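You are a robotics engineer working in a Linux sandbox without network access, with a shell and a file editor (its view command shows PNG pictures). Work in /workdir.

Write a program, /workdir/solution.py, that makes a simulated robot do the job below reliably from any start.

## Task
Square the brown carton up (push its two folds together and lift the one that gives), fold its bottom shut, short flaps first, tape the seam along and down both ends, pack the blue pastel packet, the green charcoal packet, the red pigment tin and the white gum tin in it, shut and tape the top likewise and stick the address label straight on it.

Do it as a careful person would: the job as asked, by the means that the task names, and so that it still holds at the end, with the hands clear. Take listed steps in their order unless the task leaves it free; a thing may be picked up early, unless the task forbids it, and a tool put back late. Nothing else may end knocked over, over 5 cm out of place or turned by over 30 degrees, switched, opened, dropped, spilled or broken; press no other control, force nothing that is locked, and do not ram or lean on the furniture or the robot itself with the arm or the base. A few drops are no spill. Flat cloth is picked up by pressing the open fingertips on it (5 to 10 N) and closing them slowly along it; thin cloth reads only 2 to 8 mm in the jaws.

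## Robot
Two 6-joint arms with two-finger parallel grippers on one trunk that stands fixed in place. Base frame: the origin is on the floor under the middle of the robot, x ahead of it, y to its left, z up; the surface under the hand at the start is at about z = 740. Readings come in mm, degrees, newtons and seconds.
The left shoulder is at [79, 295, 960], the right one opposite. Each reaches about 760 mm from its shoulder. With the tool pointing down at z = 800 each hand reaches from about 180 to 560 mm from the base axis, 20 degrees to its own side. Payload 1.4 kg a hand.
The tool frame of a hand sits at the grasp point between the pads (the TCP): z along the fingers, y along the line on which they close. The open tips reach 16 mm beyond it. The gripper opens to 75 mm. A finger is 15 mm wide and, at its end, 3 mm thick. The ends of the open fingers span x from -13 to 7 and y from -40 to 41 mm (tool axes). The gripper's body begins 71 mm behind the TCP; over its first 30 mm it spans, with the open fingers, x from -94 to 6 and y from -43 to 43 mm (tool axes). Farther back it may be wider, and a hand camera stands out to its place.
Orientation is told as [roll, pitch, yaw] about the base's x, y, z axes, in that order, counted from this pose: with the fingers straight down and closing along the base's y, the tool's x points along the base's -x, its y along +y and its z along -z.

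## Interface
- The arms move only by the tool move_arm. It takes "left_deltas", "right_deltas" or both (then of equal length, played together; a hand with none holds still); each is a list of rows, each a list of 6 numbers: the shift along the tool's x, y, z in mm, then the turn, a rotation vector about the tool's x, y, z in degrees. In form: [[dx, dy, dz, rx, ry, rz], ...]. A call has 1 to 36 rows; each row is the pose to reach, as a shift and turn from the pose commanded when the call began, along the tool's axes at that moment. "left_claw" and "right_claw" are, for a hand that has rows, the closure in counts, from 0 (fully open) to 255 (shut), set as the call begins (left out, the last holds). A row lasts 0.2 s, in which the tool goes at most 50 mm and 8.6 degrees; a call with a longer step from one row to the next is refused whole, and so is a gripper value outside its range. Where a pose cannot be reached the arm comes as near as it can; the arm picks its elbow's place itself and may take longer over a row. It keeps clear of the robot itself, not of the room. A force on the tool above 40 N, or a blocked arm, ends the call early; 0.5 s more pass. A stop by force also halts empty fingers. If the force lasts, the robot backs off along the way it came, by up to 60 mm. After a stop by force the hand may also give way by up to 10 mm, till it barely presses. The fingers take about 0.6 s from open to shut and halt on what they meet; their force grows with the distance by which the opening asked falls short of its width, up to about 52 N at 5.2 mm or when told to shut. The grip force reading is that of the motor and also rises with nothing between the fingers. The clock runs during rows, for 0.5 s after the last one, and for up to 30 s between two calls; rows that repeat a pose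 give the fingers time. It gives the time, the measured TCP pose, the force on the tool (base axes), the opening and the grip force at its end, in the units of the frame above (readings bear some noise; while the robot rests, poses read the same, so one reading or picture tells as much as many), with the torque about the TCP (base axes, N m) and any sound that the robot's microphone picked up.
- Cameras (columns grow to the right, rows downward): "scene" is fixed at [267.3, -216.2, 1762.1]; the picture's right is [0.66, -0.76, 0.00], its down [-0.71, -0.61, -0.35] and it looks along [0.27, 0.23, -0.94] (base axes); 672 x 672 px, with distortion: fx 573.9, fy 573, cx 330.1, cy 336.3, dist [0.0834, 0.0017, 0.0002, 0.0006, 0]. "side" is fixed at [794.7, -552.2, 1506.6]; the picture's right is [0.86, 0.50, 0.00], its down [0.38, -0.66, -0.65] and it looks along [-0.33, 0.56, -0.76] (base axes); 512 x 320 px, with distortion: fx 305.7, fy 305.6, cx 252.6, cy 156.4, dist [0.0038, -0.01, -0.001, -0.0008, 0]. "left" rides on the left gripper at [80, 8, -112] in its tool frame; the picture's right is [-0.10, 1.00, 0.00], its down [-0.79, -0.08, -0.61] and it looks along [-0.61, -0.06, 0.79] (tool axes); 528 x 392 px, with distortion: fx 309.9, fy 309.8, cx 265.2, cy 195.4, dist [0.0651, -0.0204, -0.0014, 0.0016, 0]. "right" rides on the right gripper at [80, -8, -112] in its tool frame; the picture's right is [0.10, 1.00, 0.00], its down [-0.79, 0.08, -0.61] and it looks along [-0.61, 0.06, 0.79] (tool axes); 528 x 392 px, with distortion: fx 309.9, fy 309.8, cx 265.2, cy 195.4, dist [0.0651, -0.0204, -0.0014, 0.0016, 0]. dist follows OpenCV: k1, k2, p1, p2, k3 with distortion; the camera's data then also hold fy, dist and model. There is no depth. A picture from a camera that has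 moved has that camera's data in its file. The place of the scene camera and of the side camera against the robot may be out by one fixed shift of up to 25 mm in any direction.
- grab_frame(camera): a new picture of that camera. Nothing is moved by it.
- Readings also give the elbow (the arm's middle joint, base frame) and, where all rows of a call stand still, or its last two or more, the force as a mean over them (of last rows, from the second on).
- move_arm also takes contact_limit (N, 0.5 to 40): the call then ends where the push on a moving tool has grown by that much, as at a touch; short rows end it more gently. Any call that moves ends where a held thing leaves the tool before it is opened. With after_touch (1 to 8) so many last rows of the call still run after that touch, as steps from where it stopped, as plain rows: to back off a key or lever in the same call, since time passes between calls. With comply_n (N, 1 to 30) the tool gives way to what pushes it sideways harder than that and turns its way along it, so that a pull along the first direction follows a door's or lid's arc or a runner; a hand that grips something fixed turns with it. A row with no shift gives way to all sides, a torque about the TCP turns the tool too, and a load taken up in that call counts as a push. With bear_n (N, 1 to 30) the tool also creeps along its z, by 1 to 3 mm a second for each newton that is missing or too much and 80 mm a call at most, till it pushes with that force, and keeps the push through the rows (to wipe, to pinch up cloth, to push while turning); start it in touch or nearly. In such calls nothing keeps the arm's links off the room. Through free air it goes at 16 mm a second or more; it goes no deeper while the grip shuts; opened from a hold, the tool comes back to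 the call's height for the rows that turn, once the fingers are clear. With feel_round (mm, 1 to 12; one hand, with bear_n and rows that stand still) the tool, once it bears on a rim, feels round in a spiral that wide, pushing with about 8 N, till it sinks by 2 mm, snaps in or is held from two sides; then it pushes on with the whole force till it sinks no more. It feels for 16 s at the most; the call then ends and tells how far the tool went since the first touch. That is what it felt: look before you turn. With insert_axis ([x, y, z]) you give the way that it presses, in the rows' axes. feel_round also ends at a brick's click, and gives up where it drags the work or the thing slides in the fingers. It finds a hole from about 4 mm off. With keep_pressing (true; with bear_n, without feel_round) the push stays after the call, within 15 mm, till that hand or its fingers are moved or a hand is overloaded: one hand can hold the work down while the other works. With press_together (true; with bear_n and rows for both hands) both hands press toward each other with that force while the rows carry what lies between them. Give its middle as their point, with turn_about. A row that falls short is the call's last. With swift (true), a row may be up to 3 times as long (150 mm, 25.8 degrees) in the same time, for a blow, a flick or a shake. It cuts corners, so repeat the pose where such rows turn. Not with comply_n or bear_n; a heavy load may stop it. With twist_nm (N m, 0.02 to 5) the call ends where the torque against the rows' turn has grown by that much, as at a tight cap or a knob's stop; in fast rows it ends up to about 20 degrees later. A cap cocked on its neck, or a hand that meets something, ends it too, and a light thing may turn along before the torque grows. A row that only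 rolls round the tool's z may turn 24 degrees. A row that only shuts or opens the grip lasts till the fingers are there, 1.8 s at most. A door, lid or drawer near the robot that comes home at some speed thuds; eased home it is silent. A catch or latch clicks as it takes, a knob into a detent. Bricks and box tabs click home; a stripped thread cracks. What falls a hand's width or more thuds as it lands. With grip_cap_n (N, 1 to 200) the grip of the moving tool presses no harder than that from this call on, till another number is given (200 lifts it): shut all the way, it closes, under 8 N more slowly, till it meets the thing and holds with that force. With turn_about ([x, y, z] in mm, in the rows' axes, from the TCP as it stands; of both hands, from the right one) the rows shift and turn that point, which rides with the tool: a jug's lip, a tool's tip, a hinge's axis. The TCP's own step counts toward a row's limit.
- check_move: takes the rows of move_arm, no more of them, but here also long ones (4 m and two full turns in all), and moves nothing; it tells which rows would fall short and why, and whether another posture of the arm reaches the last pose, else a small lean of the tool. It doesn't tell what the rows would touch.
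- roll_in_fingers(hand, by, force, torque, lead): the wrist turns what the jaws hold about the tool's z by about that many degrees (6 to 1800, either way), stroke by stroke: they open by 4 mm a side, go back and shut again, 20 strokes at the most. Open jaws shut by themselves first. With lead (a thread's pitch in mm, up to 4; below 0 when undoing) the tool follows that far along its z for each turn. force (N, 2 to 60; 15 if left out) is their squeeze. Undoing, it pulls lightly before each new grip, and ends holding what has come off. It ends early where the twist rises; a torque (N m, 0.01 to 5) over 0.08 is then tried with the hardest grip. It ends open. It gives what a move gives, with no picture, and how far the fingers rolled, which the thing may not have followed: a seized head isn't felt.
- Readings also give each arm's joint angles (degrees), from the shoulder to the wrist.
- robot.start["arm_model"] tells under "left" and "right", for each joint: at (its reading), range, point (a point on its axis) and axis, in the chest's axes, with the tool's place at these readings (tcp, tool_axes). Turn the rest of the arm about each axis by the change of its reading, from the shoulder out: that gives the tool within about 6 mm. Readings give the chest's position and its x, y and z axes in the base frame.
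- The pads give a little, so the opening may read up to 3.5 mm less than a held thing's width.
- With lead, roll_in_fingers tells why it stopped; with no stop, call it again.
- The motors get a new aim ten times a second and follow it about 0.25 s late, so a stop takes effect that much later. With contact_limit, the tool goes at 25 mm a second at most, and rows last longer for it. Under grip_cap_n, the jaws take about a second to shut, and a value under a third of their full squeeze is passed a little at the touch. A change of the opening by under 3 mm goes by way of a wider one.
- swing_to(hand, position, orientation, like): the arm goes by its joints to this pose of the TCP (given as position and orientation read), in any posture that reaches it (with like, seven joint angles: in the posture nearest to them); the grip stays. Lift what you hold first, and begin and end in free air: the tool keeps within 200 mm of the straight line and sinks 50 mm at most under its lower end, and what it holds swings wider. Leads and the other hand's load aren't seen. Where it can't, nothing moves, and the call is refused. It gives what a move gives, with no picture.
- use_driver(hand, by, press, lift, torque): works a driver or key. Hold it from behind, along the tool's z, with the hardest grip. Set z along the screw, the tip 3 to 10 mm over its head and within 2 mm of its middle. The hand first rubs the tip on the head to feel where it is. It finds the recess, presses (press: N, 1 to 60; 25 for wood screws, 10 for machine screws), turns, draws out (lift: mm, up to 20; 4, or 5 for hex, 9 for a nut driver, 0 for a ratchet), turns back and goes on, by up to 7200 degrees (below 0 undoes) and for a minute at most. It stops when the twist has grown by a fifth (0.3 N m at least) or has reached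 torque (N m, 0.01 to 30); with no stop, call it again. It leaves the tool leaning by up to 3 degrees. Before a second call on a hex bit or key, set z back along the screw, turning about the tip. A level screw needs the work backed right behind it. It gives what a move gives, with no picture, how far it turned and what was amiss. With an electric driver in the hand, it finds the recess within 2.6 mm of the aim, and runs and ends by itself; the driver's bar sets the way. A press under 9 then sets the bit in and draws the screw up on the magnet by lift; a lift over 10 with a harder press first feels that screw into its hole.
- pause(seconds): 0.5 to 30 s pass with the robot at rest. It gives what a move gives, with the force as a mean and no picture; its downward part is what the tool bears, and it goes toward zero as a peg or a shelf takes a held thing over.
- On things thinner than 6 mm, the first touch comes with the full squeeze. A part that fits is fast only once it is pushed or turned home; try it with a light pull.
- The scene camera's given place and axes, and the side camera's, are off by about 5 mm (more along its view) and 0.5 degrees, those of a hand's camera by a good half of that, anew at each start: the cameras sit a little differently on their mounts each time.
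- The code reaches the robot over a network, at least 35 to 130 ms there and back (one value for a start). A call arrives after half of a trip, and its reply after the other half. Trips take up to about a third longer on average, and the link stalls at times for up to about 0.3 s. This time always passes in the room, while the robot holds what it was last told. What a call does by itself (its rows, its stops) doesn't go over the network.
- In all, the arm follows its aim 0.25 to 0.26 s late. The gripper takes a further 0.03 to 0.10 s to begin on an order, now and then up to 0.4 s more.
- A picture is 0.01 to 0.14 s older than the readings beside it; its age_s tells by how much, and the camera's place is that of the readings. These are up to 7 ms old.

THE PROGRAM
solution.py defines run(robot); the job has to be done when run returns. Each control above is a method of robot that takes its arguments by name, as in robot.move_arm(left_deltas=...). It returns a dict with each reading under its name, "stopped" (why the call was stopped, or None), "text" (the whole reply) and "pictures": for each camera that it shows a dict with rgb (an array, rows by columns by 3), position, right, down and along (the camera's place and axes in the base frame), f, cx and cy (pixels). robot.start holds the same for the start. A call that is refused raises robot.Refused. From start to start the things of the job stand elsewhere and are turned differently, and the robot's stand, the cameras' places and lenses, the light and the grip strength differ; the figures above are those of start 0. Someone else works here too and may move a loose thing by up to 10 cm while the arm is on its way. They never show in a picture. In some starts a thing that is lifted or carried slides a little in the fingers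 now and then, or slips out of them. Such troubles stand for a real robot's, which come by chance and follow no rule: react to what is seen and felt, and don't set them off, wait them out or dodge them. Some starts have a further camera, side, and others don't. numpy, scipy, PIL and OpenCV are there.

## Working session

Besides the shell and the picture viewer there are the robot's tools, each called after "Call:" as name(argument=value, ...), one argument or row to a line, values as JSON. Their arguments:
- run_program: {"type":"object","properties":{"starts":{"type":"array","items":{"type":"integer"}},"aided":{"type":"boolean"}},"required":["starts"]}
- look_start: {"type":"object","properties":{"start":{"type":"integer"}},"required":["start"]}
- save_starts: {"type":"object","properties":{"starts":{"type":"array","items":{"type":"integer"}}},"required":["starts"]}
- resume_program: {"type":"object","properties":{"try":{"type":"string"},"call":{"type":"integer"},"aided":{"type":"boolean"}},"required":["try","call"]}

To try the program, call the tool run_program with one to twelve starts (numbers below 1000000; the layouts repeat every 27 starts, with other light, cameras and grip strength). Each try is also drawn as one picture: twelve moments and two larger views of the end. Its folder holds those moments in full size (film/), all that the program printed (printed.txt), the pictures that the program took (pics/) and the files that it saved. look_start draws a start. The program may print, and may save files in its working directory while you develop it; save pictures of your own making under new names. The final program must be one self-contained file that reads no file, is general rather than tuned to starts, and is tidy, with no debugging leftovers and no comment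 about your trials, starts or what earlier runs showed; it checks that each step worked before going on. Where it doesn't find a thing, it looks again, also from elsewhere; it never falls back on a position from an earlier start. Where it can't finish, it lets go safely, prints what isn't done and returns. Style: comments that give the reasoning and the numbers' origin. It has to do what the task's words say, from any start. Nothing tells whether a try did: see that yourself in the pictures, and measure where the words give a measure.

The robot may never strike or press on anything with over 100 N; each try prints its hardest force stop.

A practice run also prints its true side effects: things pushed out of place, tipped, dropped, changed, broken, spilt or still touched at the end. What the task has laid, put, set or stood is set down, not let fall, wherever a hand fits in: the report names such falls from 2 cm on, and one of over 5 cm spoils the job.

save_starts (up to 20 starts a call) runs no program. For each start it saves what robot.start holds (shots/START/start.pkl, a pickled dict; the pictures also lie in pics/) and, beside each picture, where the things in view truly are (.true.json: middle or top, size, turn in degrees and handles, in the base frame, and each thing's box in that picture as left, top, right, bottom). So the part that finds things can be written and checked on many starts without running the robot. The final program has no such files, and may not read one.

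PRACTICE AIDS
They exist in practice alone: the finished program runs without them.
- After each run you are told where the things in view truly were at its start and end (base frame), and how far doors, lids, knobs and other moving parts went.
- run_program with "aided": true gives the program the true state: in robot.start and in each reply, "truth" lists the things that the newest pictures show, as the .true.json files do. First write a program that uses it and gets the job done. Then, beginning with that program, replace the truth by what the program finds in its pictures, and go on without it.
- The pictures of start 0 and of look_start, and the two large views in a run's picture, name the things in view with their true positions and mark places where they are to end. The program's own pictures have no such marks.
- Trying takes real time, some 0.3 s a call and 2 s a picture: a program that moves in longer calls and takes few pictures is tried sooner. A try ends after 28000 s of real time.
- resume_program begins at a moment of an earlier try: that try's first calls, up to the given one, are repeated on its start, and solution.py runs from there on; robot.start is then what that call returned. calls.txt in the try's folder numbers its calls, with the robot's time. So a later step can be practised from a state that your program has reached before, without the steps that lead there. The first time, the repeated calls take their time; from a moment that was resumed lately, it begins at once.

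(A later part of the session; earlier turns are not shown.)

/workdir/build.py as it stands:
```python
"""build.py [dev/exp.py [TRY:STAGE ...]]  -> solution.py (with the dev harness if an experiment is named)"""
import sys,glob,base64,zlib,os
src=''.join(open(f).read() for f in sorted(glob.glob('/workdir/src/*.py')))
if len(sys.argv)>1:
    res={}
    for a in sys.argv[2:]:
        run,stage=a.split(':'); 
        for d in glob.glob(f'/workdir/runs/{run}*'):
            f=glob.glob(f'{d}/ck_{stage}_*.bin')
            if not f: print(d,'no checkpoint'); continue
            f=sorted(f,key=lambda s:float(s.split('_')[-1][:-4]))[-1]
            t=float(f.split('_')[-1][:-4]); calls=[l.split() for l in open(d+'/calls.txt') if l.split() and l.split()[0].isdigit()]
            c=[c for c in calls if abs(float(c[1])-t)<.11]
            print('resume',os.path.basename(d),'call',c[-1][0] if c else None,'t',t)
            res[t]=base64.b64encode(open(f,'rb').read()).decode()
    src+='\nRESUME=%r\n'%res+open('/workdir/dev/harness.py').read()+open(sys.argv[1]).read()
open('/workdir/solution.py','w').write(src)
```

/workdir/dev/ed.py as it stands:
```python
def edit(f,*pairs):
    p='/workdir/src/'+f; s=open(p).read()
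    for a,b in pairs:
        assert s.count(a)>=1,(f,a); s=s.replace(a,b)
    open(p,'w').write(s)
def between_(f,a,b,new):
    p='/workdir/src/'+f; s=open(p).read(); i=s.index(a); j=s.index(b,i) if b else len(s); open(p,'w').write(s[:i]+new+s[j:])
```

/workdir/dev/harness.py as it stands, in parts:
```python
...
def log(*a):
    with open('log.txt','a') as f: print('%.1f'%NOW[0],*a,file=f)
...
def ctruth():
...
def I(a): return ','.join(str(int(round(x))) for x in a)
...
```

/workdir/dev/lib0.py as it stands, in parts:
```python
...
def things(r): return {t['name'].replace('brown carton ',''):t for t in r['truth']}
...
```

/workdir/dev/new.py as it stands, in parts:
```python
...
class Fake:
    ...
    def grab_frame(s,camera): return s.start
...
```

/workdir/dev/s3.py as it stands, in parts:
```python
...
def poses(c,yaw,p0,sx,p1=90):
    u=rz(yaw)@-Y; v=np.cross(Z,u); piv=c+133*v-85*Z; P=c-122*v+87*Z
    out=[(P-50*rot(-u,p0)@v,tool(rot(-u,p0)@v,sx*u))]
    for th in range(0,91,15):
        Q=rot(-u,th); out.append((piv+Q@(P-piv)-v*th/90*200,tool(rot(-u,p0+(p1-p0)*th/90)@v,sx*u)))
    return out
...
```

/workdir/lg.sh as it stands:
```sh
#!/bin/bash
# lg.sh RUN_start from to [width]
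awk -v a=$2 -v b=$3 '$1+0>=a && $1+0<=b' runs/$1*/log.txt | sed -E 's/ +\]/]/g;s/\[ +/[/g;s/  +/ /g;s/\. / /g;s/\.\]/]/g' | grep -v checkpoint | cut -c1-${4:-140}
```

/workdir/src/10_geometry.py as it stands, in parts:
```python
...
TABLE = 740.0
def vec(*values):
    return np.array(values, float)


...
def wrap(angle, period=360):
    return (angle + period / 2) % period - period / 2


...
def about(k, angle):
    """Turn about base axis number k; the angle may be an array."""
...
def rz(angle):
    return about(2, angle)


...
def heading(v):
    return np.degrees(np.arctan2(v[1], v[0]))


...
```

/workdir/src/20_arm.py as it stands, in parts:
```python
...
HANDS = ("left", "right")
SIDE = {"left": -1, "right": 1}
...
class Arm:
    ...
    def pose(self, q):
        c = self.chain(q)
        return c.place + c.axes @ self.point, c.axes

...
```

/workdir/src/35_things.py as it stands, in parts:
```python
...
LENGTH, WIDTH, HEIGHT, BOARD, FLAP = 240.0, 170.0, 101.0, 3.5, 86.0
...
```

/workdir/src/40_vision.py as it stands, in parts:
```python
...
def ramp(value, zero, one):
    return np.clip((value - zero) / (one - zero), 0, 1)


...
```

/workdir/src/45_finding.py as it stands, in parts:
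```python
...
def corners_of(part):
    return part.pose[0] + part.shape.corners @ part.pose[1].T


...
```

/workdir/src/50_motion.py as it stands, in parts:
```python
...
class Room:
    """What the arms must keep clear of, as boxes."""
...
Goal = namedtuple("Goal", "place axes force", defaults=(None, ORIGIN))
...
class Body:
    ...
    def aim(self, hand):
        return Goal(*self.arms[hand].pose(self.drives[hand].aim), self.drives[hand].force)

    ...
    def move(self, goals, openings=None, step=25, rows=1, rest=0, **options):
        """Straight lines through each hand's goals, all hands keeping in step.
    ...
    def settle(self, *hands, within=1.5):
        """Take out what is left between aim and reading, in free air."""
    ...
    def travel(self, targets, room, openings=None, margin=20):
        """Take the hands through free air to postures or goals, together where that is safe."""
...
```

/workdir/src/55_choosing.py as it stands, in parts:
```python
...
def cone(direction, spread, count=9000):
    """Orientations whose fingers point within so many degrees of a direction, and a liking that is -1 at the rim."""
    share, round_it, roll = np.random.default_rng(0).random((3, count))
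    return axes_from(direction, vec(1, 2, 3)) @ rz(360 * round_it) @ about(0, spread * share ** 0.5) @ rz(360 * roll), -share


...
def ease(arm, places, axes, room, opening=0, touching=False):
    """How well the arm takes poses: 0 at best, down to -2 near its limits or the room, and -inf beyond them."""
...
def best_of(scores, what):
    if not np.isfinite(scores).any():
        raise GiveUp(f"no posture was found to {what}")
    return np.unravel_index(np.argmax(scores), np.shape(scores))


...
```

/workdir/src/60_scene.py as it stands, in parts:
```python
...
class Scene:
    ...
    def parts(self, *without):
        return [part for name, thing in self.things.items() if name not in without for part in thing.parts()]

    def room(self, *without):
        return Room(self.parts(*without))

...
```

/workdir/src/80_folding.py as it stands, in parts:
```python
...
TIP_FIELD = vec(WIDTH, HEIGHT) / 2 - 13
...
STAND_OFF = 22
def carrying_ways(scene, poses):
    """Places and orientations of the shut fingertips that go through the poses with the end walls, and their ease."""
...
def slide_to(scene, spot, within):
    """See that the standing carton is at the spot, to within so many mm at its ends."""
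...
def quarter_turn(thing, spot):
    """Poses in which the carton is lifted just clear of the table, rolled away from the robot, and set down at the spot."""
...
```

View /workdir/v/a.png

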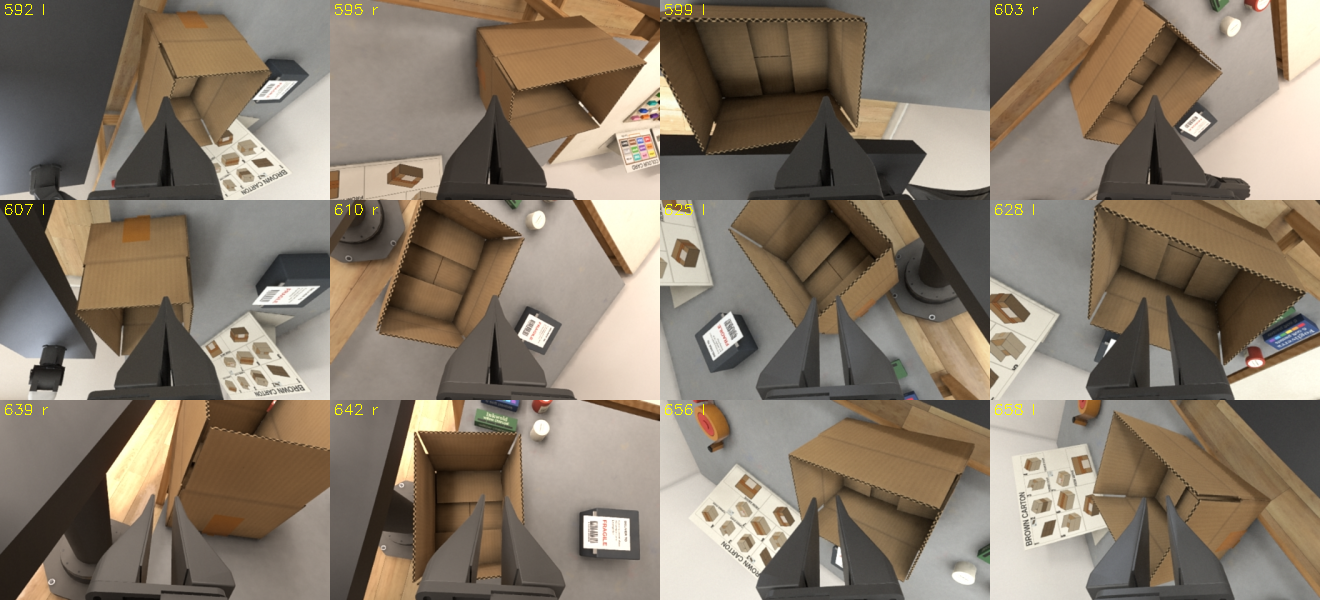

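```bash
cd /workdir && cat dev/x_turn.py; cat runs/065*/log.txt | cut -c1-150 | head -70; cat mk.sh; cat dev/flow.py
```

```text
def trace_carry(scene, poses, squeeze=6):
    body, thing = scene.body, scene.things["carton"]
    ways = carrying_ways(scene, poses)[0]
    log('axes',[ (h,I(100*(poses[0][1].T@ways[h][0][1])[:,2]),I(100*(poses[0][1].T@ways[h][0][1])[:,1])) for h in HANDS])
    def at(k, gap=0, push=0):
        inward = {hand: -SIDE[hand] * poses[k][1][:, 0] for hand in HANDS}
        return {hand: Goal(ways[hand][k][0] - gap * inward[hand], ways[hand][k][1], push * inward[hand]) for hand in HANDS}
    def follow(*stages, **options):
        body.move({hand: [stage[hand] for stage in stages] for hand in HANDS}, **options)
        pr(body); c,R,_=ctruth()
        if c is not None: log('    tips on wall',[I((body.pose(h)[0]-c)@R) for h in HANDS],'roll %.0f'%np.degrees(np.arctan2(R[2,1],R[2,2])))
    body.travel(at(0, STAND_OFF), scene.room(), dict.fromkeys(HANDS, 0))
    body.settle(*HANDS)
    follow(at(0, 6), at(0), at(0, 0, squeeze), rows=3)
    for ks in CUTS: follow(*[at(k, 0, squeeze) for k in ks], step=10, rows=3)
    follow(at(-1), at(-1, 8), at(-1, STAND_OFF), rows=3)
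def main(s):
    slide_to(s, s.packing_spot, 40)
    trace_carry(s, quarter_turn(s.things["carton"], s.packing_spot), 10)
CUTS=[(1,2,3,4),(5,),(6,7,8)]
504.2 fit 2 share 0.58 [397.3  -9.3 876.5] -90.5 moved [ 7.3 -3.4  0. ] [87.6  0.   0.   0.   0.  90.  90.  90.  90. ]
504.2 axes [('left', '96,22,-19', '-5,-50,-86'), ('right', '-94,29,-16', '-32,-93,20')]
516.9  L 345,115,864 e -3,-4,1 F 0,-11,-1 R 346,-133,866 e 0,3,3 F 0,9,-2 | c 390,0,877 hd -89 up 0,-100,0 bbf=90 fbf=90 lbf=98 lw=88 rbf=100 rw=88
516.9     tips on wall ['-116,13,-43', '132,10,-45'] roll -90
518.2  L 345,114,881 e -3,-4,-2 F -1,-9,-2 R 347,-133,882 e 1,3,-1 F 0,9,0 | c 390,0,886 hd -89 up 0,-99,-12 bbf=90 fbf=90 lbf=98 lw=88 rbf=100 rw=88
518.2     tips on wall ['-115,10,-42', '132,10,-44'] roll -97
519.7  L 345,116,914 e -1,-3,0 F -3,-1,-1 R 347,-133,914 e 3,3,-1 F -1,8,0 | c 386,0,901 hd -89 up 0,-89,-45 bbf=90 fbf=90 lbf=98 lw=88 rbf=100 rw=88
519.7     tips on wall ['-116,5,-40', '132,8,-43'] roll -117
521.0  L 345,116,931 e -1,-3,-4 F -4,0,0 R 347,-133,936 e 3,3,1 F -2,8,-2 | c 353,-2,891 hd -88 up 4,-20,-98 bbf=90 fbf=90 lbf=97 lw=88 rbf=98 rw=88
521.0     tips on wall ['-117,-5,-45', '132,3,-41'] roll -168
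522.3  L 348,117,941 e -1,-3,-4 F -4,0,1 R 349,-132,944 e 1,3,-1 F -2,7,-1 | c 346,-1,898 hd -88 up 3,4,-100 bbf=90 fbf=90 lbf=96 lw=88 rbf=98 rw=88
522.3     tips on wall ['-116,-5,-46', '132,3,-42'] roll 177
523.9  L 353,118,937 e -3,-3,-4 F -1,-3,0 R 355,-131,939 e 0,4,-2 F -2,7,0 | c 349,1,893 hd -88 up 2,13,-99 bbf=90 fbf=90 lbf=96 lw=88 rbf=98 rw=88
523.9     tips on wall ['-116,-3,-47', '132,4,-43'] roll 173
525.2  L 361,119,922 e -4,-2,-4 F -1,-3,1 R 364,-130,924 e -1,4,-2 F -2,7,0 | c 358,1,876 hd -88 up 2,11,-99 bbf=90 fbf=90 lbf=96 lw=88 rbf=98 rw=88
525.2     tips on wall ['-116,-2,-48', '133,5,-45'] roll 173
526.5  L 372,119,893 e -4,-3,-5 F -1,-3,2 R 374,-130,896 e -2,4,-3 F -2,7,1 | c 368,3,846 hd -88 up 1,14,-99 bbf=90 fbf=90 lbf=96 lw=88 rbf=97 rw=88
526.5     tips on wall ['-116,-1,-48', '133,5,-48'] roll 172
527.9  L 375,120,880 e -2,-2,1 F 2,-5,-3 R 372,-129,883 e -5,4,5 F 2,10,-3 | c 371,3,833 hd -89 up 1,9,-100 bbf=90 fbf=90 lbf=96 lw=88 rbf=97 rw=88
527.9     tips on wall ['-116,-1,-48', '133,5,-49'] roll 175
530.4  L 375,142,876 e -2,-1,-3 F -2,4,2 R 378,-157,881 e 2,-2,3 F -1,-1,0 | c 375,3,828 hd -90 up 1,0,-100 bbf=90 fbf=90 lbf=96 lw=88 rbf=97 rw=88
530.4     tips on wall ['-139,0,-49', '161,-4,-51'] roll -180
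#!/bin/bash
# mk.sh 'main body' [RUN:stage...]
b="$1"; shift; (cat dev/flow.py; printf 'def main(scene):\n    s=scene; %s\n' "$b") > dev/x.py; python build.py dev/x.py "$@"
for n in('draw_near','shift_good','drag','press_open','crease','carry_carton','ready_gun','take_gun','put_gun','pack','recover','find_carton','take_label','tape_seam'): traced(n)
WATCH[0]=('roll',)
_ag=Body.agree
def agree(s,h):
    a=s.q(h); _ag(s,h); log('agree',h,s.drives[h].sure,s.q(h)-a,s.q(h)-s.drives[h].aim)
Body.agree=agree
_al=Body.allowed
def allowed(s,h,g):
    r=_al(s,h,g); log('allowed',r,s.q('left').round()); return r
Body.allowed=allowed
def lt():
    t=TRUTH.get('address label'); c,R,_=ctruth()
    if not t or c is None: return None
    U=rz(heading(R[:,0])); return 'label',I((t['centre']-c)@U),'yaw',round(wrap(t['yaw']-heading(R[:,0]),180)),'tilt',t['tilt'],t['foot_top_z'],round(NOW[0]-t['t'])
def stages(scene,upto=99):
    for k,(name,f) in enumerate(JOB[:upto]):
        if k>=getattr(scene,'done',0):
            attempt(scene,f); scene.done=k+1; checkpoint(scene,'%02d'%k); pr(scene.body,name,[])
    log(lt())
_ts=tape_shows
def tape_shows(s,h):
    r=_ts(s,h); log('tape_shows',h,r); return r
```

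```bash
cd /workdir && awk '$2>565 && $2<596' runs/067_start23/calls.txt | cut -c1-200; awk '$1>565 && $1<596' runs/067_start23/moves.txt | cut -c1-220; echo; awk '$1>624 && $1<656' runs/067_start5/moves.txt | cut -c1-220;  ls runs/065*/film; cat build.py
```

```text
317 565.9 s move_arm
318 565.9 s grab_frame
319 571.4 s move_arm
320 572.4 s move_arm
321 574.8 s move_arm
322 582.6 s move_arm
323 584.0 s move_arm
324 586.5 s move_arm
325 592.3 s move_arm
326 592.4 s grab_frame
327 595.0 s move_arm
328 595.0 s grab_frame
565.9 travel<look R 243,-155,1059 e 0,1,1 F -3,0,-1 ft 0,0,2 o 0 lag 11;
571.4 travel<carry_carton L 341,137,861 e -1,-1,-2 F 1,-1,-1 ft 0,0,2 o 0 lag 6; R 343,-160,863 e -2,1,0 F -1,-3,2 ft 0,1,3 o 0 lag 2;
572.4 settle<carry_carton L 344,138,863 e 1,0,0 F 0,1,1 ft -2,-1,2 o 0 lag 4; R 344,-160,864 e -1,1,1 F -1,-2,2 ft 0,2,-3 o 0 lag 9;
574.8 carry_carton<turn_over L 341,113,863 e -1,-3,0 F 0,-11,-2 ft 1,10,3 o 0 lag 14; R 344,-137,863 e -1,2,0 F 1,11,-2 ft 0,-9,2 o 0 lag 16;
584.0 carry_carton<turn_over L 374,122,877 e -3,0,-1 F 2,-7,-3 ft -3,6,3 o 0 lag 9; R 378,-127,885 e 2,6,7 F 1,10,0 ft 0,-10,1 o 0 lag 16;
586.5 carry_carton<turn_over L 376,144,879 e -1,0,1 F -1,2,0 ft -4,-3,2 o 0 lag 5; R 376,-156,879 e 0,0,1 F -1,-2,0 ft -5,4,2 o 0 lag 7;
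592.3 travel<look L 170,146,1030 e 0,1,-1 F 0,1,3 ft 1,0,2 o 0 lag 8;
595.0 travel<look R 230,-224,1007 e 0,1,2 F -1,1,-3 ft 1,-1,2 o 0 lag 8;

631.9 travel<carry_carton L 417,245,864 e -2,-2,1 F -2,2,1 ft 1,2,3 o 0 lag 6; R 413,-52,860 e 0,-1,-3 F 1,3,1 ft -2,-3,2 o 0 lag 8;
632.9 settle<carry_carton L 422,249,862 e 2,1,-1 F 1,1,1 ft -1,0,3 o 0 lag 7; R 417,-52,867 e 4,0,4 F 1,3,1 ft -2,-1,-2 o 0 lag 15;
634.1 settle<carry_carton L 419,248,863 e -1,0,0 F -1,1,0 ft 0,-2,-2 o 0 lag 9; R 411,-51,862 e -2,0,-1 F -1,1,-2 ft 1,-1,2 o 0 lag 14;
635.1 settle<carry_carton R 413,-52,863 e 0,0,0 F 0,2,-1 ft 2,0,1 o 0 lag 8;
637.5 carry_carton<turn_over L 420,225,864 e 0,-1,1 F 2,-12,-2 ft 0,11,2 o 0 lag 29; R 414,-26,867 e 0,3,4 F 1,12,0 ft -4,-12,3 o 0 lag 20;
646.7 carry_carton<turn_over L 444,218,880 e -3,-4,2 F 0,-10,-4 ft 0,9,3 o 0 lag 24; R 448,-33,889 e 1,0,10 F 1,7,0 ft -4,-6,3 o 0 lag 16;
649.0 carry_carton<turn_over L 445,244,878 e -2,1,0 F -1,1,0 ft -4,-3,1 o 0 lag 6; R 446,-55,882 e 0,0,4 F -4,-5,-1 ft -5,2,2 o 0 lag 5;
652.4 travel<look L 303,157,1112 e 2,1,0 F 1,-2,-1 ft 2,2,2 o 0 lag 5;
00_0s.png
01_35s.png
02_74s.png
03_98s.png
04_147s.png
05_193s.png
06_281s.png
07_355s.png
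08_494s.png
09_521s.png
10_528s.png
11_531s.png
"""build.py [dev/exp.py [TRY:STAGE ...]]  -> solution.py (with the dev harness if an experiment is named)"""
import sys,glob,base64,zlib,os
src=''.join(open(f).read() for f in sorted(glob.glob('/workdir/src/*.py')))
if len(sys.argv)>1:
    res={}
    for a in sys.argv[2:]:
        run,stage=a.split(':'); 
        for d in glob.glob(f'/workdir/runs/{run}*'):
            f=glob.glob(f'{d}/ck_{stage}_*.bin')
            if not f: print(d,'no checkpoint'); continue
            f=sorted(f,key=lambda s:float(s.split('_')[-1][:-4]))[-1]
            t=float(f.split('_')[-1][:-4]); calls=[l.split() for l in open(d+'/calls.txt') if l.split() and l.split()[0].isdigit()]
            c=[c for c in calls if abs(float(c[1])-t)<.11]
            print('resume',os.path.basename(d),'call',c[-1][0] if c else None,'t',t)
            res[t]=base64.b64encode(open(f,'rb').read()).decode()
    src+='\nRESUME=%r\n'%res+open('/workdir/dev/harness.py').read()+open(sys.argv[1]).read()
open('/workdir/solution.py','w').write(src)
```

```bash
cd /workdir && grep -n "def pr\b" -A22 dev/harness.py; grep -n "def ctruth" -A16 dev/harness.py
```

```text
77:def pr(body,tag='',hands=HANDS,cam='scene'):
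78-    body.robot.grab_frame(camera=cam); c,R,ang=ctruth(); s=tag
79-    for h in hands: p=body.pose(h)[0]; s+=' %s %s e %s F %s'%(h[0].upper(),I(p),I(p-body.aim(h).place),I(body.felt(h)))
80-    if c is not None: s+=' | c %s hd %.0f up %s'%(I(c),heading(R[:,0]),I(100*R[2]))
81-    log(s,' '.join('%s=%d'%x for x in ang.items()))
82-WATCH=[0]; _move=Body.move
83-def move(s,goals,*a,**k):
84-    _move(s,goals,*a,**k)
85-    if WATCH[0] and sys._getframe(1).f_code.co_name in WATCH[0]: pr(s,'',list(goals))
86-Body.move=move
87-_picture=Scene.picture
88-def picture(s,hand):
89-    v=_picture(s,hand)
90-    if 'NOLOG' not in _G:
91-        f=sys._getframe(1); names=[]
92-        while f and len(names)<4: names.append(f.f_code.co_name); f=f.f_back
93-        VIEWS.append((NOW[0],names,dumps((v,{h:a.errors for h,a in s.body.arms.items()},s.eyes.cov,s.things))))
94-    return v
95-Scene.picture=picture
96-_send=Body.send
97-def send(s,commands,*a,**k):
98-    r=_send(s,commands,*a,**k)
99-    if 'NOLOG' not in _G:
64:def ctruth():
65-    A=[];B=[];DA=[];DB=[]; T={k[13:]:v for k,v in TRUTH.items() if k.startswith('brown carton ') and v['t']>=NOW[0]-.5}
66-    for s_,(a,w,h,ax) in dict(front=(0,-86.75,50.5,[1,0,0]),back=(0,86.75,50.5,[-1,0,0]),left=(-121.75,0,47,[0,0,-1]),right=(121.75,0,47,[0,0,1])).items():
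67-        for e,sg in(('bottom',-1),('top',1)):
68-            t=T.get('%s %s flap'%(s_,e))
69-            if t:
70-                A.append([a,sg*h,w]);B.append(t['pivot'])
71-                if w: DA.append(np.array(ax)*sg*100); DB.append(np.array(t['axis'])*100)
72-    ang={''.join(w[0] for w in k.split()):round(t['now']) for k,t in sorted(T.items()) if 'now' in t and k!='back wall' and abs(t['now'])>1.5}
73-    if len(A)<3: return None,None,ang
74-    A=np.array(A,float);B=np.array(B,float); R=Rotation.align_vectors(np.vstack([B-B.mean(0)]+DB),np.vstack([A-A.mean(0)]+DA))[0].as_matrix()
75-    return B.mean(0)-R@A.mean(0),R,ang
76-def I(a): return ','.join(str(int(round(x))) for x in a)
77-def pr(body,tag='',hands=HANDS,cam='scene'):
78-    body.robot.grab_frame(camera=cam); c,R,ang=ctruth(); s=tag
79-    for h in hands: p=body.pose(h)[0]; s+=' %s %s e %s F %s'%(h[0].upper(),I(p),I(p-body.aim(h).place),I(body.felt(h)))
80-    if c is not None: s+=' | c %s hd %.0f up %s'%(I(c),heading(R[:,0]),I(100*R[2]))
```

```bash
cd /workdir && cat > dev/x_turn.py <<'E'
def trace_carry(scene, poses, squeeze=6):
    body, thing = scene.body, scene.things["carton"]
    ways = carrying_ways(scene, poses)[0]
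    log('axes',[ (h,I(100*(poses[0][1].T@ways[h][0][1])[:,2]),I(100*(poses[0][1].T@ways[h][0][1])[:,1])) for h in HANDS])
    def at(k, gap=0, push=0):
        inward = {hand: -SIDE[hand] * poses[k][1][:, 0] for hand in HANDS}
        return {hand: Goal(ways[hand][k][0] - gap * inward[hand], ways[hand][k][1], push * inward[hand]) for hand in HANDS}
    def show(n=1):
        for _ in range(n):
            body.robot.grab_frame(camera='scene'); c,R,_=ctruth()
            if c is not None: log('  c',I(c),'hd %.0f'%heading(R[:,0]),'tips',[I((body.pose(h)[0]-c)@R) for h in HANDS],'roll %.0f'%(np.degrees(np.arctan2(R[2,1],R[2,2]))%360),'e',[I(body.pose(h)[0]-body.aim(h).place) for h in HANDS])
    def follow(*stages, **options):
        body.move({hand: [stage[hand] for stage in stages] for hand in HANDS}, **options)
    body.travel(at(0, STAND_OFF), scene.room(), dict.fromkeys(HANDS, 0))
    body.settle(*HANDS)
    follow(at(0, 6), at(0), at(0, 0, squeeze), rows=3); show()
    for ks,n in CUTS: follow(*[at(k, 0, squeeze) for k in ks], step=10, rows=3); log(ks); show(n)
    follow(at(-1), at(-1, 8), at(-1, STAND_OFF), rows=3); show(2)
def main(s):
    slide_to(s, s.packing_spot, 40)
    trace_carry(s, quarter_turn(s.things["carton"], s.packing_spot), 10)
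CUTS=[((1,2,3,4),22),((10,11,12,13),4)]
E
python build.py dev/x_turn.py 067_start23:06 067_start5:06
```

```text
resume 067_start23 call 305 t 537.5
resume 067_start5 call 336 t 594.4
```

Call:
resume_program(
  try="067_start5",
  call=336,
  aided=true,
)

```text
start 5: the program ran to its end; ended at 648 s after 48 calls; force stops 0; side effects: none; picture: runs/068_start5/film.png
truly, at the start (base frame, mm): brown carton middle [515.0, -101.0, 742.0], turned -89.0 degrees; blue pastel packet middle [484.0, 115.0, 752.0], turned 65.0 degrees; brown carton inside top [470.0, -102.0, 828.0], turned -89.0 degrees; green charcoal packet middle [400.0, 133.0, 751.0], turned 95.0 degrees; red pigment tin middle [655.0, 101.0, 761.0], turned -96.0 degrees; white gum tin middle [640.0, 170.0, 758.0], turned -20.0 degrees; address label middle [763.0, 154.0, 815.0], turned -55.0 degrees; brown carton left bottom flap middle [425.0, -67.0, 749.0], turned to 0.0 degrees (shut 90.0, open 0.0); brown carton front bottom flap middle [421.0, -102.0, 742.0], turned to 0.0 degrees (shut 90.0, open 0.0); brown carton back bottom flap middle [423.0, -272.0, 752.0], turned to 0.0 degrees (shut 90.0, open 0.0); brown carton left wall middle [515.0, -66.0, 749.0], turned to 2.0 degrees (shut 90.0, open 0.0); brown carton right bottom flap middle [427.0, -307.0, 745.0], turned to -0.0 degrees (shut 90.0, open 0.0); brown carton back wall middle [517.0, -271.0, 752.0], turned to 178.0 degrees (shut 90.0, open 0.0); brown carton right wall middle [517.0, -306.0, 745.0], turned to 2.0 degrees (shut 90.0, open 0.0); brown carton left top flap middle [604.0, -65.0, 749.0], turned to 0.0 degrees (shut 90.0, open 0.0); brown carton front top flap middle [609.0, -100.0,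 742.0], turned to 0.0 degrees (shut 90.0, open 0.0)
truly, at the end (base frame, mm): brown carton middle [417.0, 94.0, 915.0], turned -97.0 degrees; blue pastel packet middle [475.0, 366.0, 752.0], turned 75.0 degrees; brown carton inside top [461.0, 89.0, 829.0], turned -97.0 degrees; green charcoal packet middle [448.0, 474.0, 751.0], turned -179.0 degrees; red pigment tin middle [413.0, 287.0, 761.0], turned -22.0 degrees; white gum tin middle [403.0, 405.0, 758.0], turned -20.0 degrees; address label middle [763.0, 154.0, 815.0], turned -55.0 degrees; brown carton right wall middle [402.0, -30.0, 828.0], turned to 87.7 degrees (shut 90.0, open 0.0); brown carton left wall middle [430.0, 212.0, 828.0], turned to 87.7 degrees (shut 90.0, open 0.0); brown carton right bottom flap middle [448.0, 7.0, 827.0], turned to 97.7 degrees (shut 90.0, open 0.0); brown carton left bottom flap middle [465.0, 165.0, 830.0], turned to 99.1 degrees (shut 90.0, open 0.0); brown carton left top flap middle [341.0, 221.0, 828.0], turned to 1.0 degrees (shut 90.0, open 0.0); brown carton right top flap middle [313.0, -20.0, 829.0], turned to 0.1 degrees (shut 90.0, open 0.0); brown carton front bottom flap middle [467.0, 88.0, 872.0], turned to 90.5 degrees (shut 90.0, open 0.0); brown carton back bottom flap middle [466.0, 81.0, 785.0], turned to 90.3 degrees (shut 90.0, open 0.0); brown carton front top flap middle [323.0, 105.0, 915.0], turned to 0.7 degrees (shut 90.0, open 0.0)
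truly, parts that move: brown carton left bottom flap turns from 90 (shut) to 0 (open) degrees: 0 at the start, 0 to 168.9 on the way, 99.1 at the end; brown carton front bottom flap turns from 90 (shut) to 0 (open) degrees: 0 at the start, 0 to 90.5 on the way, 90.5 at the end; brown carton back bottom flap turns from 90 (shut) to 0 (open) degrees: 0 at the start, -22.5 to 90.5 on the way, 90.3 at the end; brown carton left wall turns from 90 (shut) to 0 (open) degrees: 2 at the start, 2 to 135 on the way, 87.7 at the end; brown carton right bottom flap turns from 90 (shut) to 0 (open) degrees: -0 at the start, -0 to 164.6 on the way, 97.7 at the end; brown carton back wall turns from 90 (shut) to 0 (open) degrees: 178 at the start, 45 to 178 on the way, 92.3 at the end; brown carton right wall turns from 90 (shut) to 0 (open) degrees: 2 at the start, 2 to 135 on the way, 87.7 at the end; brown carton left top flap turns from 90 (shut) to 0 (open) degrees: 0 at the start, 0 to 1.1 on the way, 1 at the end
```

```bash
cd /workdir && cat runs/068*/log.txt | cut -c1-150
```

```text
622.9 fit 2 share 0.62 [464.3  96.  876.5] -90.9 moved [4.3 2.2 0. ] [87.9  0.   0.   0.   0.  90.  90.  90.  90. ]
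622.9 axes [('left', '77,63,-11', '9,-28,-96'), ('right', '-98,19,-7', '-12,-27,96')]
636.3   c 446,93,877 hd -91 tips ['-129,13,-32', '122,10,-30'] roll 270 e ['0,-1,0', '1,3,3']
639.5 (1, 2, 3, 4)
639.5   c 412,92,897 hd -92 tips ['-130,-9,-42', '122,-10,-48'] roll 186 e ['2,-1,-3', '-3,2,-1']
639.5   c 412,92,897 hd -92 tips ['-130,-9,-42', '122,-10,-48'] roll 185 e ['2,-1,-3', '-3,2,-1']
639.5   c 411,92,897 hd -91 tips ['-130,-10,-43', '122,-9,-47'] roll 185 e ['2,-1,-3', '-3,2,-1']
639.5   c 411,92,897 hd -91 tips ['-131,-10,-43', '122,-10,-48'] roll 185 e ['2,-1,-3', '-3,2,-1']
639.5   c 411,92,897 hd -91 tips ['-131,-10,-43', '122,-10,-48'] roll 185 e ['2,-1,-3', '-3,2,-1']
639.5   c 410,92,897 hd -91 tips ['-131,-11,-43', '122,-10,-48'] roll 185 e ['2,-1,-3', '-3,2,-1']
639.5   c 410,92,897 hd -91 tips ['-131,-11,-43', '122,-10,-48'] roll 185 e ['2,-1,-3', '-3,2,-1']
639.5   c 410,91,897 hd -91 tips ['-131,-11,-43', '121,-10,-48'] roll 185 e ['2,-1,-3', '-3,2,-1']
639.5   c 410,91,897 hd -91 tips ['-131,-11,-43', '121,-10,-48'] roll 185 e ['2,-1,-3', '-3,2,-1']
639.5   c 410,91,897 hd -91 tips ['-131,-11,-43', '121,-10,-48'] roll 185 e ['2,-1,-3', '-3,2,-1']
639.5   c 410,91,897 hd -91 tips ['-131,-11,-43', '121,-10,-48'] roll 185 e ['2,-1,-3', '-3,2,-1']
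639.5   c 410,91,897 hd -91 tips ['-131,-11,-43', '121,-10,-48'] roll 185 e ['2,-1,-3', '-3,2,-1']
639.5   c 410,91,897 hd -91 tips ['-131,-11,-43', '121,-10,-48'] roll 185 e ['2,-1,-3', '-3,2,-1']
639.5   c 410,91,897 hd -91 tips ['-131,-11,-43', '122,-10,-48'] roll 185 e ['2,-1,-3', '-3,2,-1']
639.5   c 410,91,897 hd -91 tips ['-131,-11,-43', '122,-10,-48'] roll 185 e ['2,-1,-3', '-3,2,-1']
639.5   c 410,91,897 hd -91 tips ['-131,-11,-43', '122,-10,-48'] roll 185 e ['2,-1,-3', '-3,2,-1']
639.5   c 410,91,897 hd -91 tips ['-131,-11,-43', '122,-10,-48'] roll 185 e ['2,-1,-3', '-3,2,-1']
639.5   c 410,91,897 hd -91 tips ['-131,-11,-43', '122,-10,-48'] roll 185 e ['2,-1,-3', '-3,2,-1']
639.5   c 410,91,897 hd -91 tips ['-131,-11,-43', '122,-10,-48'] roll 185 e ['2,-1,-3', '-3,2,-1']
639.5   c 410,91,897 hd -91 tips ['-131,-11,-43', '122,-10,-48'] roll 185 e ['2,-1,-3', '-3,2,-1']
639.5   c 410,91,897 hd -91 tips ['-131,-11,-43', '122,-10,-48'] roll 185 e ['2,-1,-3', '-3,2,-1']
639.5   c 410,91,897 hd -91 tips ['-131,-11,-43', '122,-10,-48'] roll 185 e ['2,-1,-3', '-3,2,-1']
644.6 (10, 11, 12, 13)
644.6   c 421,89,841 hd -90 tips ['-129,-6,-46', '123,-8,-52'] roll 159 e ['-4,-3,2', '2,0,10']
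644.6   c 421,89,841 hd -90 tips ['-129,-6,-46', '123,-8,-52'] roll 159 e ['-4,-3,2', '2,0,10']
644.6   c 422,89,841 hd -89 tips ['-129,-6,-46', '123,-7,-52'] roll 159 e ['-4,-3,2', '2,0,10']
644.6   c 422,89,841 hd -89 tips ['-129,-6,-46', '123,-7,-52'] roll 159 e ['-4,-3,2', '2,0,10']
647.4   c 416,91,828 hd -97 tips ['-154,-10,-50', '140,-47,-53'] roll 180 e ['-2,0,-1', '0,3,4']
647.4   c 416,91,828 hd -97 tips ['-154,-10,-50', '140,-47,-53'] roll 180 e ['-2,0,-1', '0,3,4']
```

```bash
cd /workdir && cat > /tmp/e4.py <<'E'
exec(open('/workdir/dev/ed.py').read())
between_('80_folding.py','def carrying_ways','def carry_carton','''def carrying_ways(scene, poses):
    """Places and orientations of the shut fingertips that go through the poses with the end walls, and their ease."""
    thing, ways, scores = scene.things["carton"], {}, []
    rooms = [Room(scene.parts("carton") + thing.build(pose, thing.shape)) for pose in poses]
    # The carton can swing on the fingertips as on a spindle, and would topple on if it landed rolled too far.
    # So the hands roll only 72 % of the way, and they press where it hangs at that angle by its own weight.
    rolls = np.degrees(np.arccos(np.clip([pose[1][2] @ poses[0][1][2] for pose in poses], -1, 1)))
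    frames = [pose[1] @ about(0, 0.28 * roll) for pose, roll in zip(poses, rolls)]
    volumes = [(part.shape.half.prod(), corners_of(part).mean(0)) for part in thing.parts()]
    centre = (np.average([middle for _, middle in volumes], 0, [volume for volume, _ in volumes]) - thing.place) @ thing.axes
    levels = (centre + np.outer(np.arange(50, -1, -2) * (rolls[-1] > 45), frames[-1][2]))[:, 1:]
    level = levels[np.argmax((np.abs(levels) < TIP_FIELD).all(1))]
    for hand in HANDS:
        own, score = cone(-SIDE[hand] * X, 70)
        places = [pose[0] + pose[1] @ vec(SIDE[hand] * (LENGTH / 2 + BOARD + 4), *level) for pose in poses]
        worst = np.zeros(len(own))
        for k, gap in [(0, STAND_OFF), (-1, STAND_OFF), *[(k, 0) for k in range(len(poses))]]:
            able = np.isfinite(worst)
            worst[able] = np.minimum(worst[able], ease(scene.body.arms[hand], places[k] + SIDE[hand] * gap * frames[k][:, 0],
                                                       frames[k] @ own[able], rooms[k], touching=True))
        k = best_of(score + worst, f"press on the carton's {hand} end")
        ways[hand] = [(place, frame @ own[k]) for place, frame in zip(places, frames)]
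        scores.append((score + worst)[k])
    return ways, min(scores)


''')
between_('80_folding.py','    # Half way it is held','\n\n# How a pair','''    # It is held still till it has stopped swinging, and then rolled down forward on its edge, which would jam if pushed.
    rolls, clear = vec((0, 0), *[(roll, 20) for roll in range(0, 61, 15)], *[(70, 15)] * 4, (80, 8), (90, 0)).T
    axes = rz(rolls / 90 * wrap(heading(spot[1][:, 0]) - heading(thing.axes[:, 0]))) @ thing.axes @ about(0, -rolls)
    places = (thing.place + np.outer(ramp(rolls, 0, 70), spot[0] - thing.place)
              - np.outer(np.interp(rolls, [0, 70, 90], [0, 25, 0]), spot[1][:, 1]))
    return list(zip(np.c_[places[:, :2], TABLE + clear - (axes @ corners.T)[:, 2].min(1)], axes))
''')
E
python /tmp/e4.py; sed -n '/^def quarter_turn/,/^Creasing/p' src/80_folding.py; grep -n "carrying_ways" src/*; ./lg.sh 067_start22 1130 1300 170 | cut -c1-170 | head -40; awk '$1>1140 && $1<1215' runs/067_start22/moves.txt | cut -c1-200
```

```text
def quarter_turn(thing, spot):
    """Poses in which the carton is lifted just clear of the table, rolled away from the robot, and set down at the spot."""
    corners = carried(inverse(thing.pose), outline_of(thing))
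    # It is held still till it has stopped swinging, and then rolled down forward on its edge, which would jam if pushed.
    rolls, clear = vec((0, 0), *[(roll, 20) for roll in range(0, 61, 15)], *[(70, 15)] * 4, (80, 8), (90, 0)).T
    axes = rz(rolls / 90 * wrap(heading(spot[1][:, 0]) - heading(thing.axes[:, 0]))) @ thing.axes @ about(0, -rolls)
    places = (thing.place + np.outer(ramp(rolls, 0, 70), spot[0] - thing.place)
              - np.outer(np.interp(rolls, [0, 70, 90], [0, 25, 0]), spot[1][:, 1]))
    return list(zip(np.c_[places[:, :2], TABLE + clear - (axes @ corners.T)[:, 2].min(1)], axes))


# How a pair of flaps is creased: which flap each hand takes, and at some of its angles the fingertips' distance
# from the hinge, the hand's lean, how far it may stray from that, and the push that such board needs.
# A crease springs back by over a third, so the short flaps go right in to the wall to lie level afterward.
Creasing = namedtuple("Creasing", "flaps angles radii leans spreads pushes")
src/80_folding.py:11:def carrying_ways(scene, poses):
src/80_folding.py:40:    ways = carrying_ways(scene, poses)[0]
src/92_label.py:65:            if k == 0 or carrying_ways(scene, sliding_poses(carton, (spots[0][k], spots[1][k]))):
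1154.7 fit 2 share 0.78 [467.3 -76.4 794] -48.9 moved [-12.7 -11.4 0] [92.4 90 90 90 90 50.9 97.9 1.8 99.7]
1154.7 > crease
1190.6 fit 2 share 0.00 [467.3 -76.4 794] -48.9 moved [0 0 0] [92.4 90 90 90 90 55.8 97.9 55.8 99.7]
1194.0 fit 3 share 0.00 [467.3 -76.4 794] -48.9 moved [0 0 0] [92.4 90 90 90 90 55.8 97.9 55.8 99.7]
1200.9 fit 4 share 0.00 [467.3 -76.4 794] -48.9 moved [0 0 0] [92.4 90 90 90 90 55.8 97.9 55.8 99.7]
1207.6 fit 5 share 0.25 [459.1 -78.5 794] -40.0 moved [-8.2 -2.1 0] [91.9 90 90 90 90 39.9 97.1 37.9 99.1]
1215.3 fit 6 share 0.23 [459.1 -78.5 794] -40.0 moved [-8.2 -2.1 0] [91.9 90 90 90 90 39.9 97.1 37.9 99.1]
1215.3 > recover
1222.2 > find_carton
1233.6 fit 2 share 0.00 [467.3 -76.4 794] -48.9 moved [0 0 0] [92.4 90 90 90 90 55.8 97.9 55.8 99.7]
1233.6 fit 2 share 0.58 [426 -123.4 794] -39.9 moved [-16 -39.4 0] [91.9 90 90 90 90 52.1 98 53.4 100.1]
1233.6 fit 2 share 0.00 [467.3 -76.4 794] -48.9 moved [0 0 0] [92.4 90 90 90 90 0 97.9 0 99.7]
1233.6 fit 2 share 0.57 [425 -122.5 794] -40.0 moved [-17 -42.5 0] [91.8 90 90 90 90 2.7 96.8 -0.2 99.1]
1233.6 fit 2 share 0.00 [467.3 -76.4 794] -48.9 moved [0 0 0] [92.4 90 90 90 90 50 97.9 50 99.7]
1233.6 fit 2 share 0.60 [424.2 -123.4 794] -39.8 moved [-17.8 -39.4 0] [91.9 90 90 90 90 53.3 106.1 89.3 100.9]
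1233.6 fit 2 share 0.00 [467.3 -76.4 794] -48.9 moved [0 0 0] [92.4 90 90 90 90 95 97.9 95 99.7]
1233.6 fit 2 share 0.56 [425.6 -122.6 794] -39.8 moved [-16.4 -38.6 0] [91.9 90 90 90 90 88.6 102.1 86.7 90.4]
1247.0 fit 4 share 0.61 [427.7 -119 794] -39.8 moved [-39.6 -42.6 0] [92.1 90 90 90 90 53 98.9 64.3 99.8]
1247.0 fit 4 share 0.67 [423.4 -121.2 794] -39.7 moved [29.4 30.8 0] [92 90 90 90 90 53.5 118.9 88.6 95.3]
1247.0 fit 4 share 0.38 [436.3 -106.5 794] -39.9 moved [-31 -30.1 0] [91.4 90 90 90 90 31 98.5 11 99.5]
1247.0 fit 4 share 0.42 [433.1 -127.9 794] -39.9 moved [-24.9 64.1 0] [97.1 90 90 90 90 -4.5 98.6 -0.9 91.4]
1247.0 fit 4 share 0.60 [427.9 -118.9 794] -39.8 moved [-39.5 -42.5 0] [92.1 90 90 90 90 52.9 98.8 54 99.6]
1247.0 fit 4 share 0.66 [423.9 -121.2 794] -39.7 moved [29.9 30.8 0] [92 90 90 90 90 53.3 110.4 88.6 93.7]
1247.0 fit 4 share 0.24 [476.1 -52.1 794] -39.7 moved [8.7 24.4 0] [91.6 90 90 90 90 86.7 113.7 88.6 106.4]
1247.0 fit 4 share 0.56 [424 -120.6 794] -39.8 moved [30 27.4 0] [91.9 90 90 90 90 82.6 111.4 87.9 96.6]
1247.0 > carry_carton
1276.0 fit 2 share 0.30 [474.8 -64.8 794] -48.2 moved [-5.2 0.2 0] [92.7 90 90 90 90 53.5 118.9 88.6 95.3]
1281.8 fit 3 share 0.23 [474.8 -64.8 794] -48.2 moved [-5.2 0.2 0] [92.7 90 90 90 90 53.5 118.9 88.6 95.3]
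1286.4 fit 4 share 0.22 [474.8 -64.8 794] -48.2 moved [-5.2 0.2 0] [92.7 90 90 90 90 53.5 118.9 88.6 95.3]
1291.8 fit 5 share 0.21 [474.8 -64.8 794] -48.2 moved [-5.2 0.2 0] [92.7 90 90 90 90 53.5 118.9 88.6 95.3]
1296.1 fit 6 share 0.20 [474.8 -64.8 794] -48.2 moved [-5.2 0.2 0] [92.7 90 90 90 90 53.5 118.9 88.6 95.3]
1296.1 attempt:2559 < stages:2770 < main:2776 < run:2693
1141.3 carry_carton<slide_to L 391,26,799 e 3,3,-1 F 6,-7,-2 ft -3,5,1 o 0 lag 25; R 575,-143,803 e -1,6,3 F -7,4,-1 ft -4,-1,3 o 0 lag 34;
1143.7 carry_carton<slide_to L 373,37,799 e 2,-1,-1 F -3,5,4 ft 2,-2,-3 o 0 lag 12; R 596,-162,801 e 3,0,2 F -5,-3,0 ft -7,3,2 o 0 lag 10;
1151.1 travel<look L 241,-51,1005 e 1,-2,1 F 0,1,-1 ft -2,6,-4 o 0 lag 2;
1154.7 travel<look R 409,-224,1059 e 1,-1,0 F -1,-2,0 ft 4,-2,1 o 0 lag 6;
1162.8 travel<crease L 553,-1,906 e 2,-2,-2 F 0,1,2 ft -8,0,-1 o 0 lag 5; R 384,-155,908 e 0,-1,0 F 0,0,2 ft 3,1,1 o 0 lag 4;
1163.8 settle<crease L 552,-1,912 e 1,-2,4 F -1,2,2 ft -6,0,0 o 0 lag 6;
1164.9 settle<crease L 549,3,907 e -2,2,-2 F 1,0,-2 ft -3,0,0 o 0 lag 22; R 382,-153,907 e -2,1,-2 F -3,-1,2 ft 3,1,-1 o 0 lag 8;
1165.9 settle<crease L 548,2,906 e -2,1,-3 F 1,0,2 ft 9,-1,0 o 0 lag 21; R 383,-158,906 e -1,-4,-3 F 2,0,-2 ft -4,-1,-3 o 0 lag 5;
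1167.0 crease<fold_flaps L 536,-7,905 e -3,2,-4 F 1,-2,-2 ft 10,-1,1 o 0 lag 15; R 395,-146,909 e 0,-2,1 F 4,2,-3 ft -2,-3,-1 o 0 lag 11;
1168.4 crease<fold_flaps L 507,-26,901 e -15,-3,-8 F 0,-3,-2 ft 9,0,0 o 0 lag 15; R 420,-121,920 e 9,8,12 F 3,2,-3 ft -3,-3,0 o 0 lag 11;
1169.8 crease<fold_flaps L 499,-33,895 e -12,1,-8 F 1,-4,-3 ft 8,-1,1 o 0 lag 12; R 428,-115,909 e 4,4,6 F 3,2,-3 ft -2,-2,-1 o 0 lag 9;
1171.2 crease<fold_flaps L 496,-43,891 e -4,1,-4 F -3,-1,-1 ft -8,3,-1 o 0 lag 19; R 432,-109,892 e -2,0,-2 F 3,1,-2 ft -2,-3,0 o 0 lag 11;
1172.7 crease<fold_flaps L 482,-42,869 e -9,9,-14 F 0,-4,-4 ft 9,0,0 o 0 lag 11; R 437,-104,876 e -7,-2,-6 F 4,2,-4 ft -2,-2,2 o 0 lag 8;
1174.2 crease<fold_flaps L 482,-44,855 e -3,12,-12 F 0,-5,-5 ft 7,0,-1 o 0 lag 11; R 442,-98,862 e -7,-2,-6 F 4,1,-5 ft -3,-3,3 o 0 lag 7;
1175.7 crease<fold_flaps L 479,-44,832 e -3,15,-20 F 0,-2,-1 ft 3,0,1 o 0 lag 16; R 445,-96,846 e -7,-2,-5 F 5,2,-8 ft 0,0,4 o 0 lag 28;
1177.1 crease<fold_flaps L 478,-44,829 e -4,15,-23 F 0,-1,1 ft 0,2,2 o 0 lag 7; R 446,-96,847 e -6,-2,-4 F 5,2,-6 ft 0,0,3 o 0 lag 14;
1186.3 crease<fold_flaps L 526,-20,917 e -1,0,1 F -1,2,2 ft -10,2,-1 o 0 lag 6; R 408,-133,917 e 0,1,1 F -2,-1,1 ft 2,3,0 o 0 lag 9;
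1188.4 travel<look L 408,151,946 e -2,-1,1 F 0,2,1 ft 3,-1,2 o 0 lag 11;
1190.6 travel<look R 521,-281,984 e 5,-5,2 F -2,0,3 ft -3,2,-1 o 0 lag 7;
1194.0 travel<look L 286,7,1000 e -2,-4,0 F 0,0,2 ft 0,6,-4 o 0 lag 5;
1200.9 travel<look R 300,-326,932 e 0,2,2 F -1,-3,2 ft 0,1,1 o 0 lag 2;
1207.6 travel<look L 301,85,1017 e 0,0,-2 F 0,2,3 ft 3,0,2 o 0 lag 5;
```

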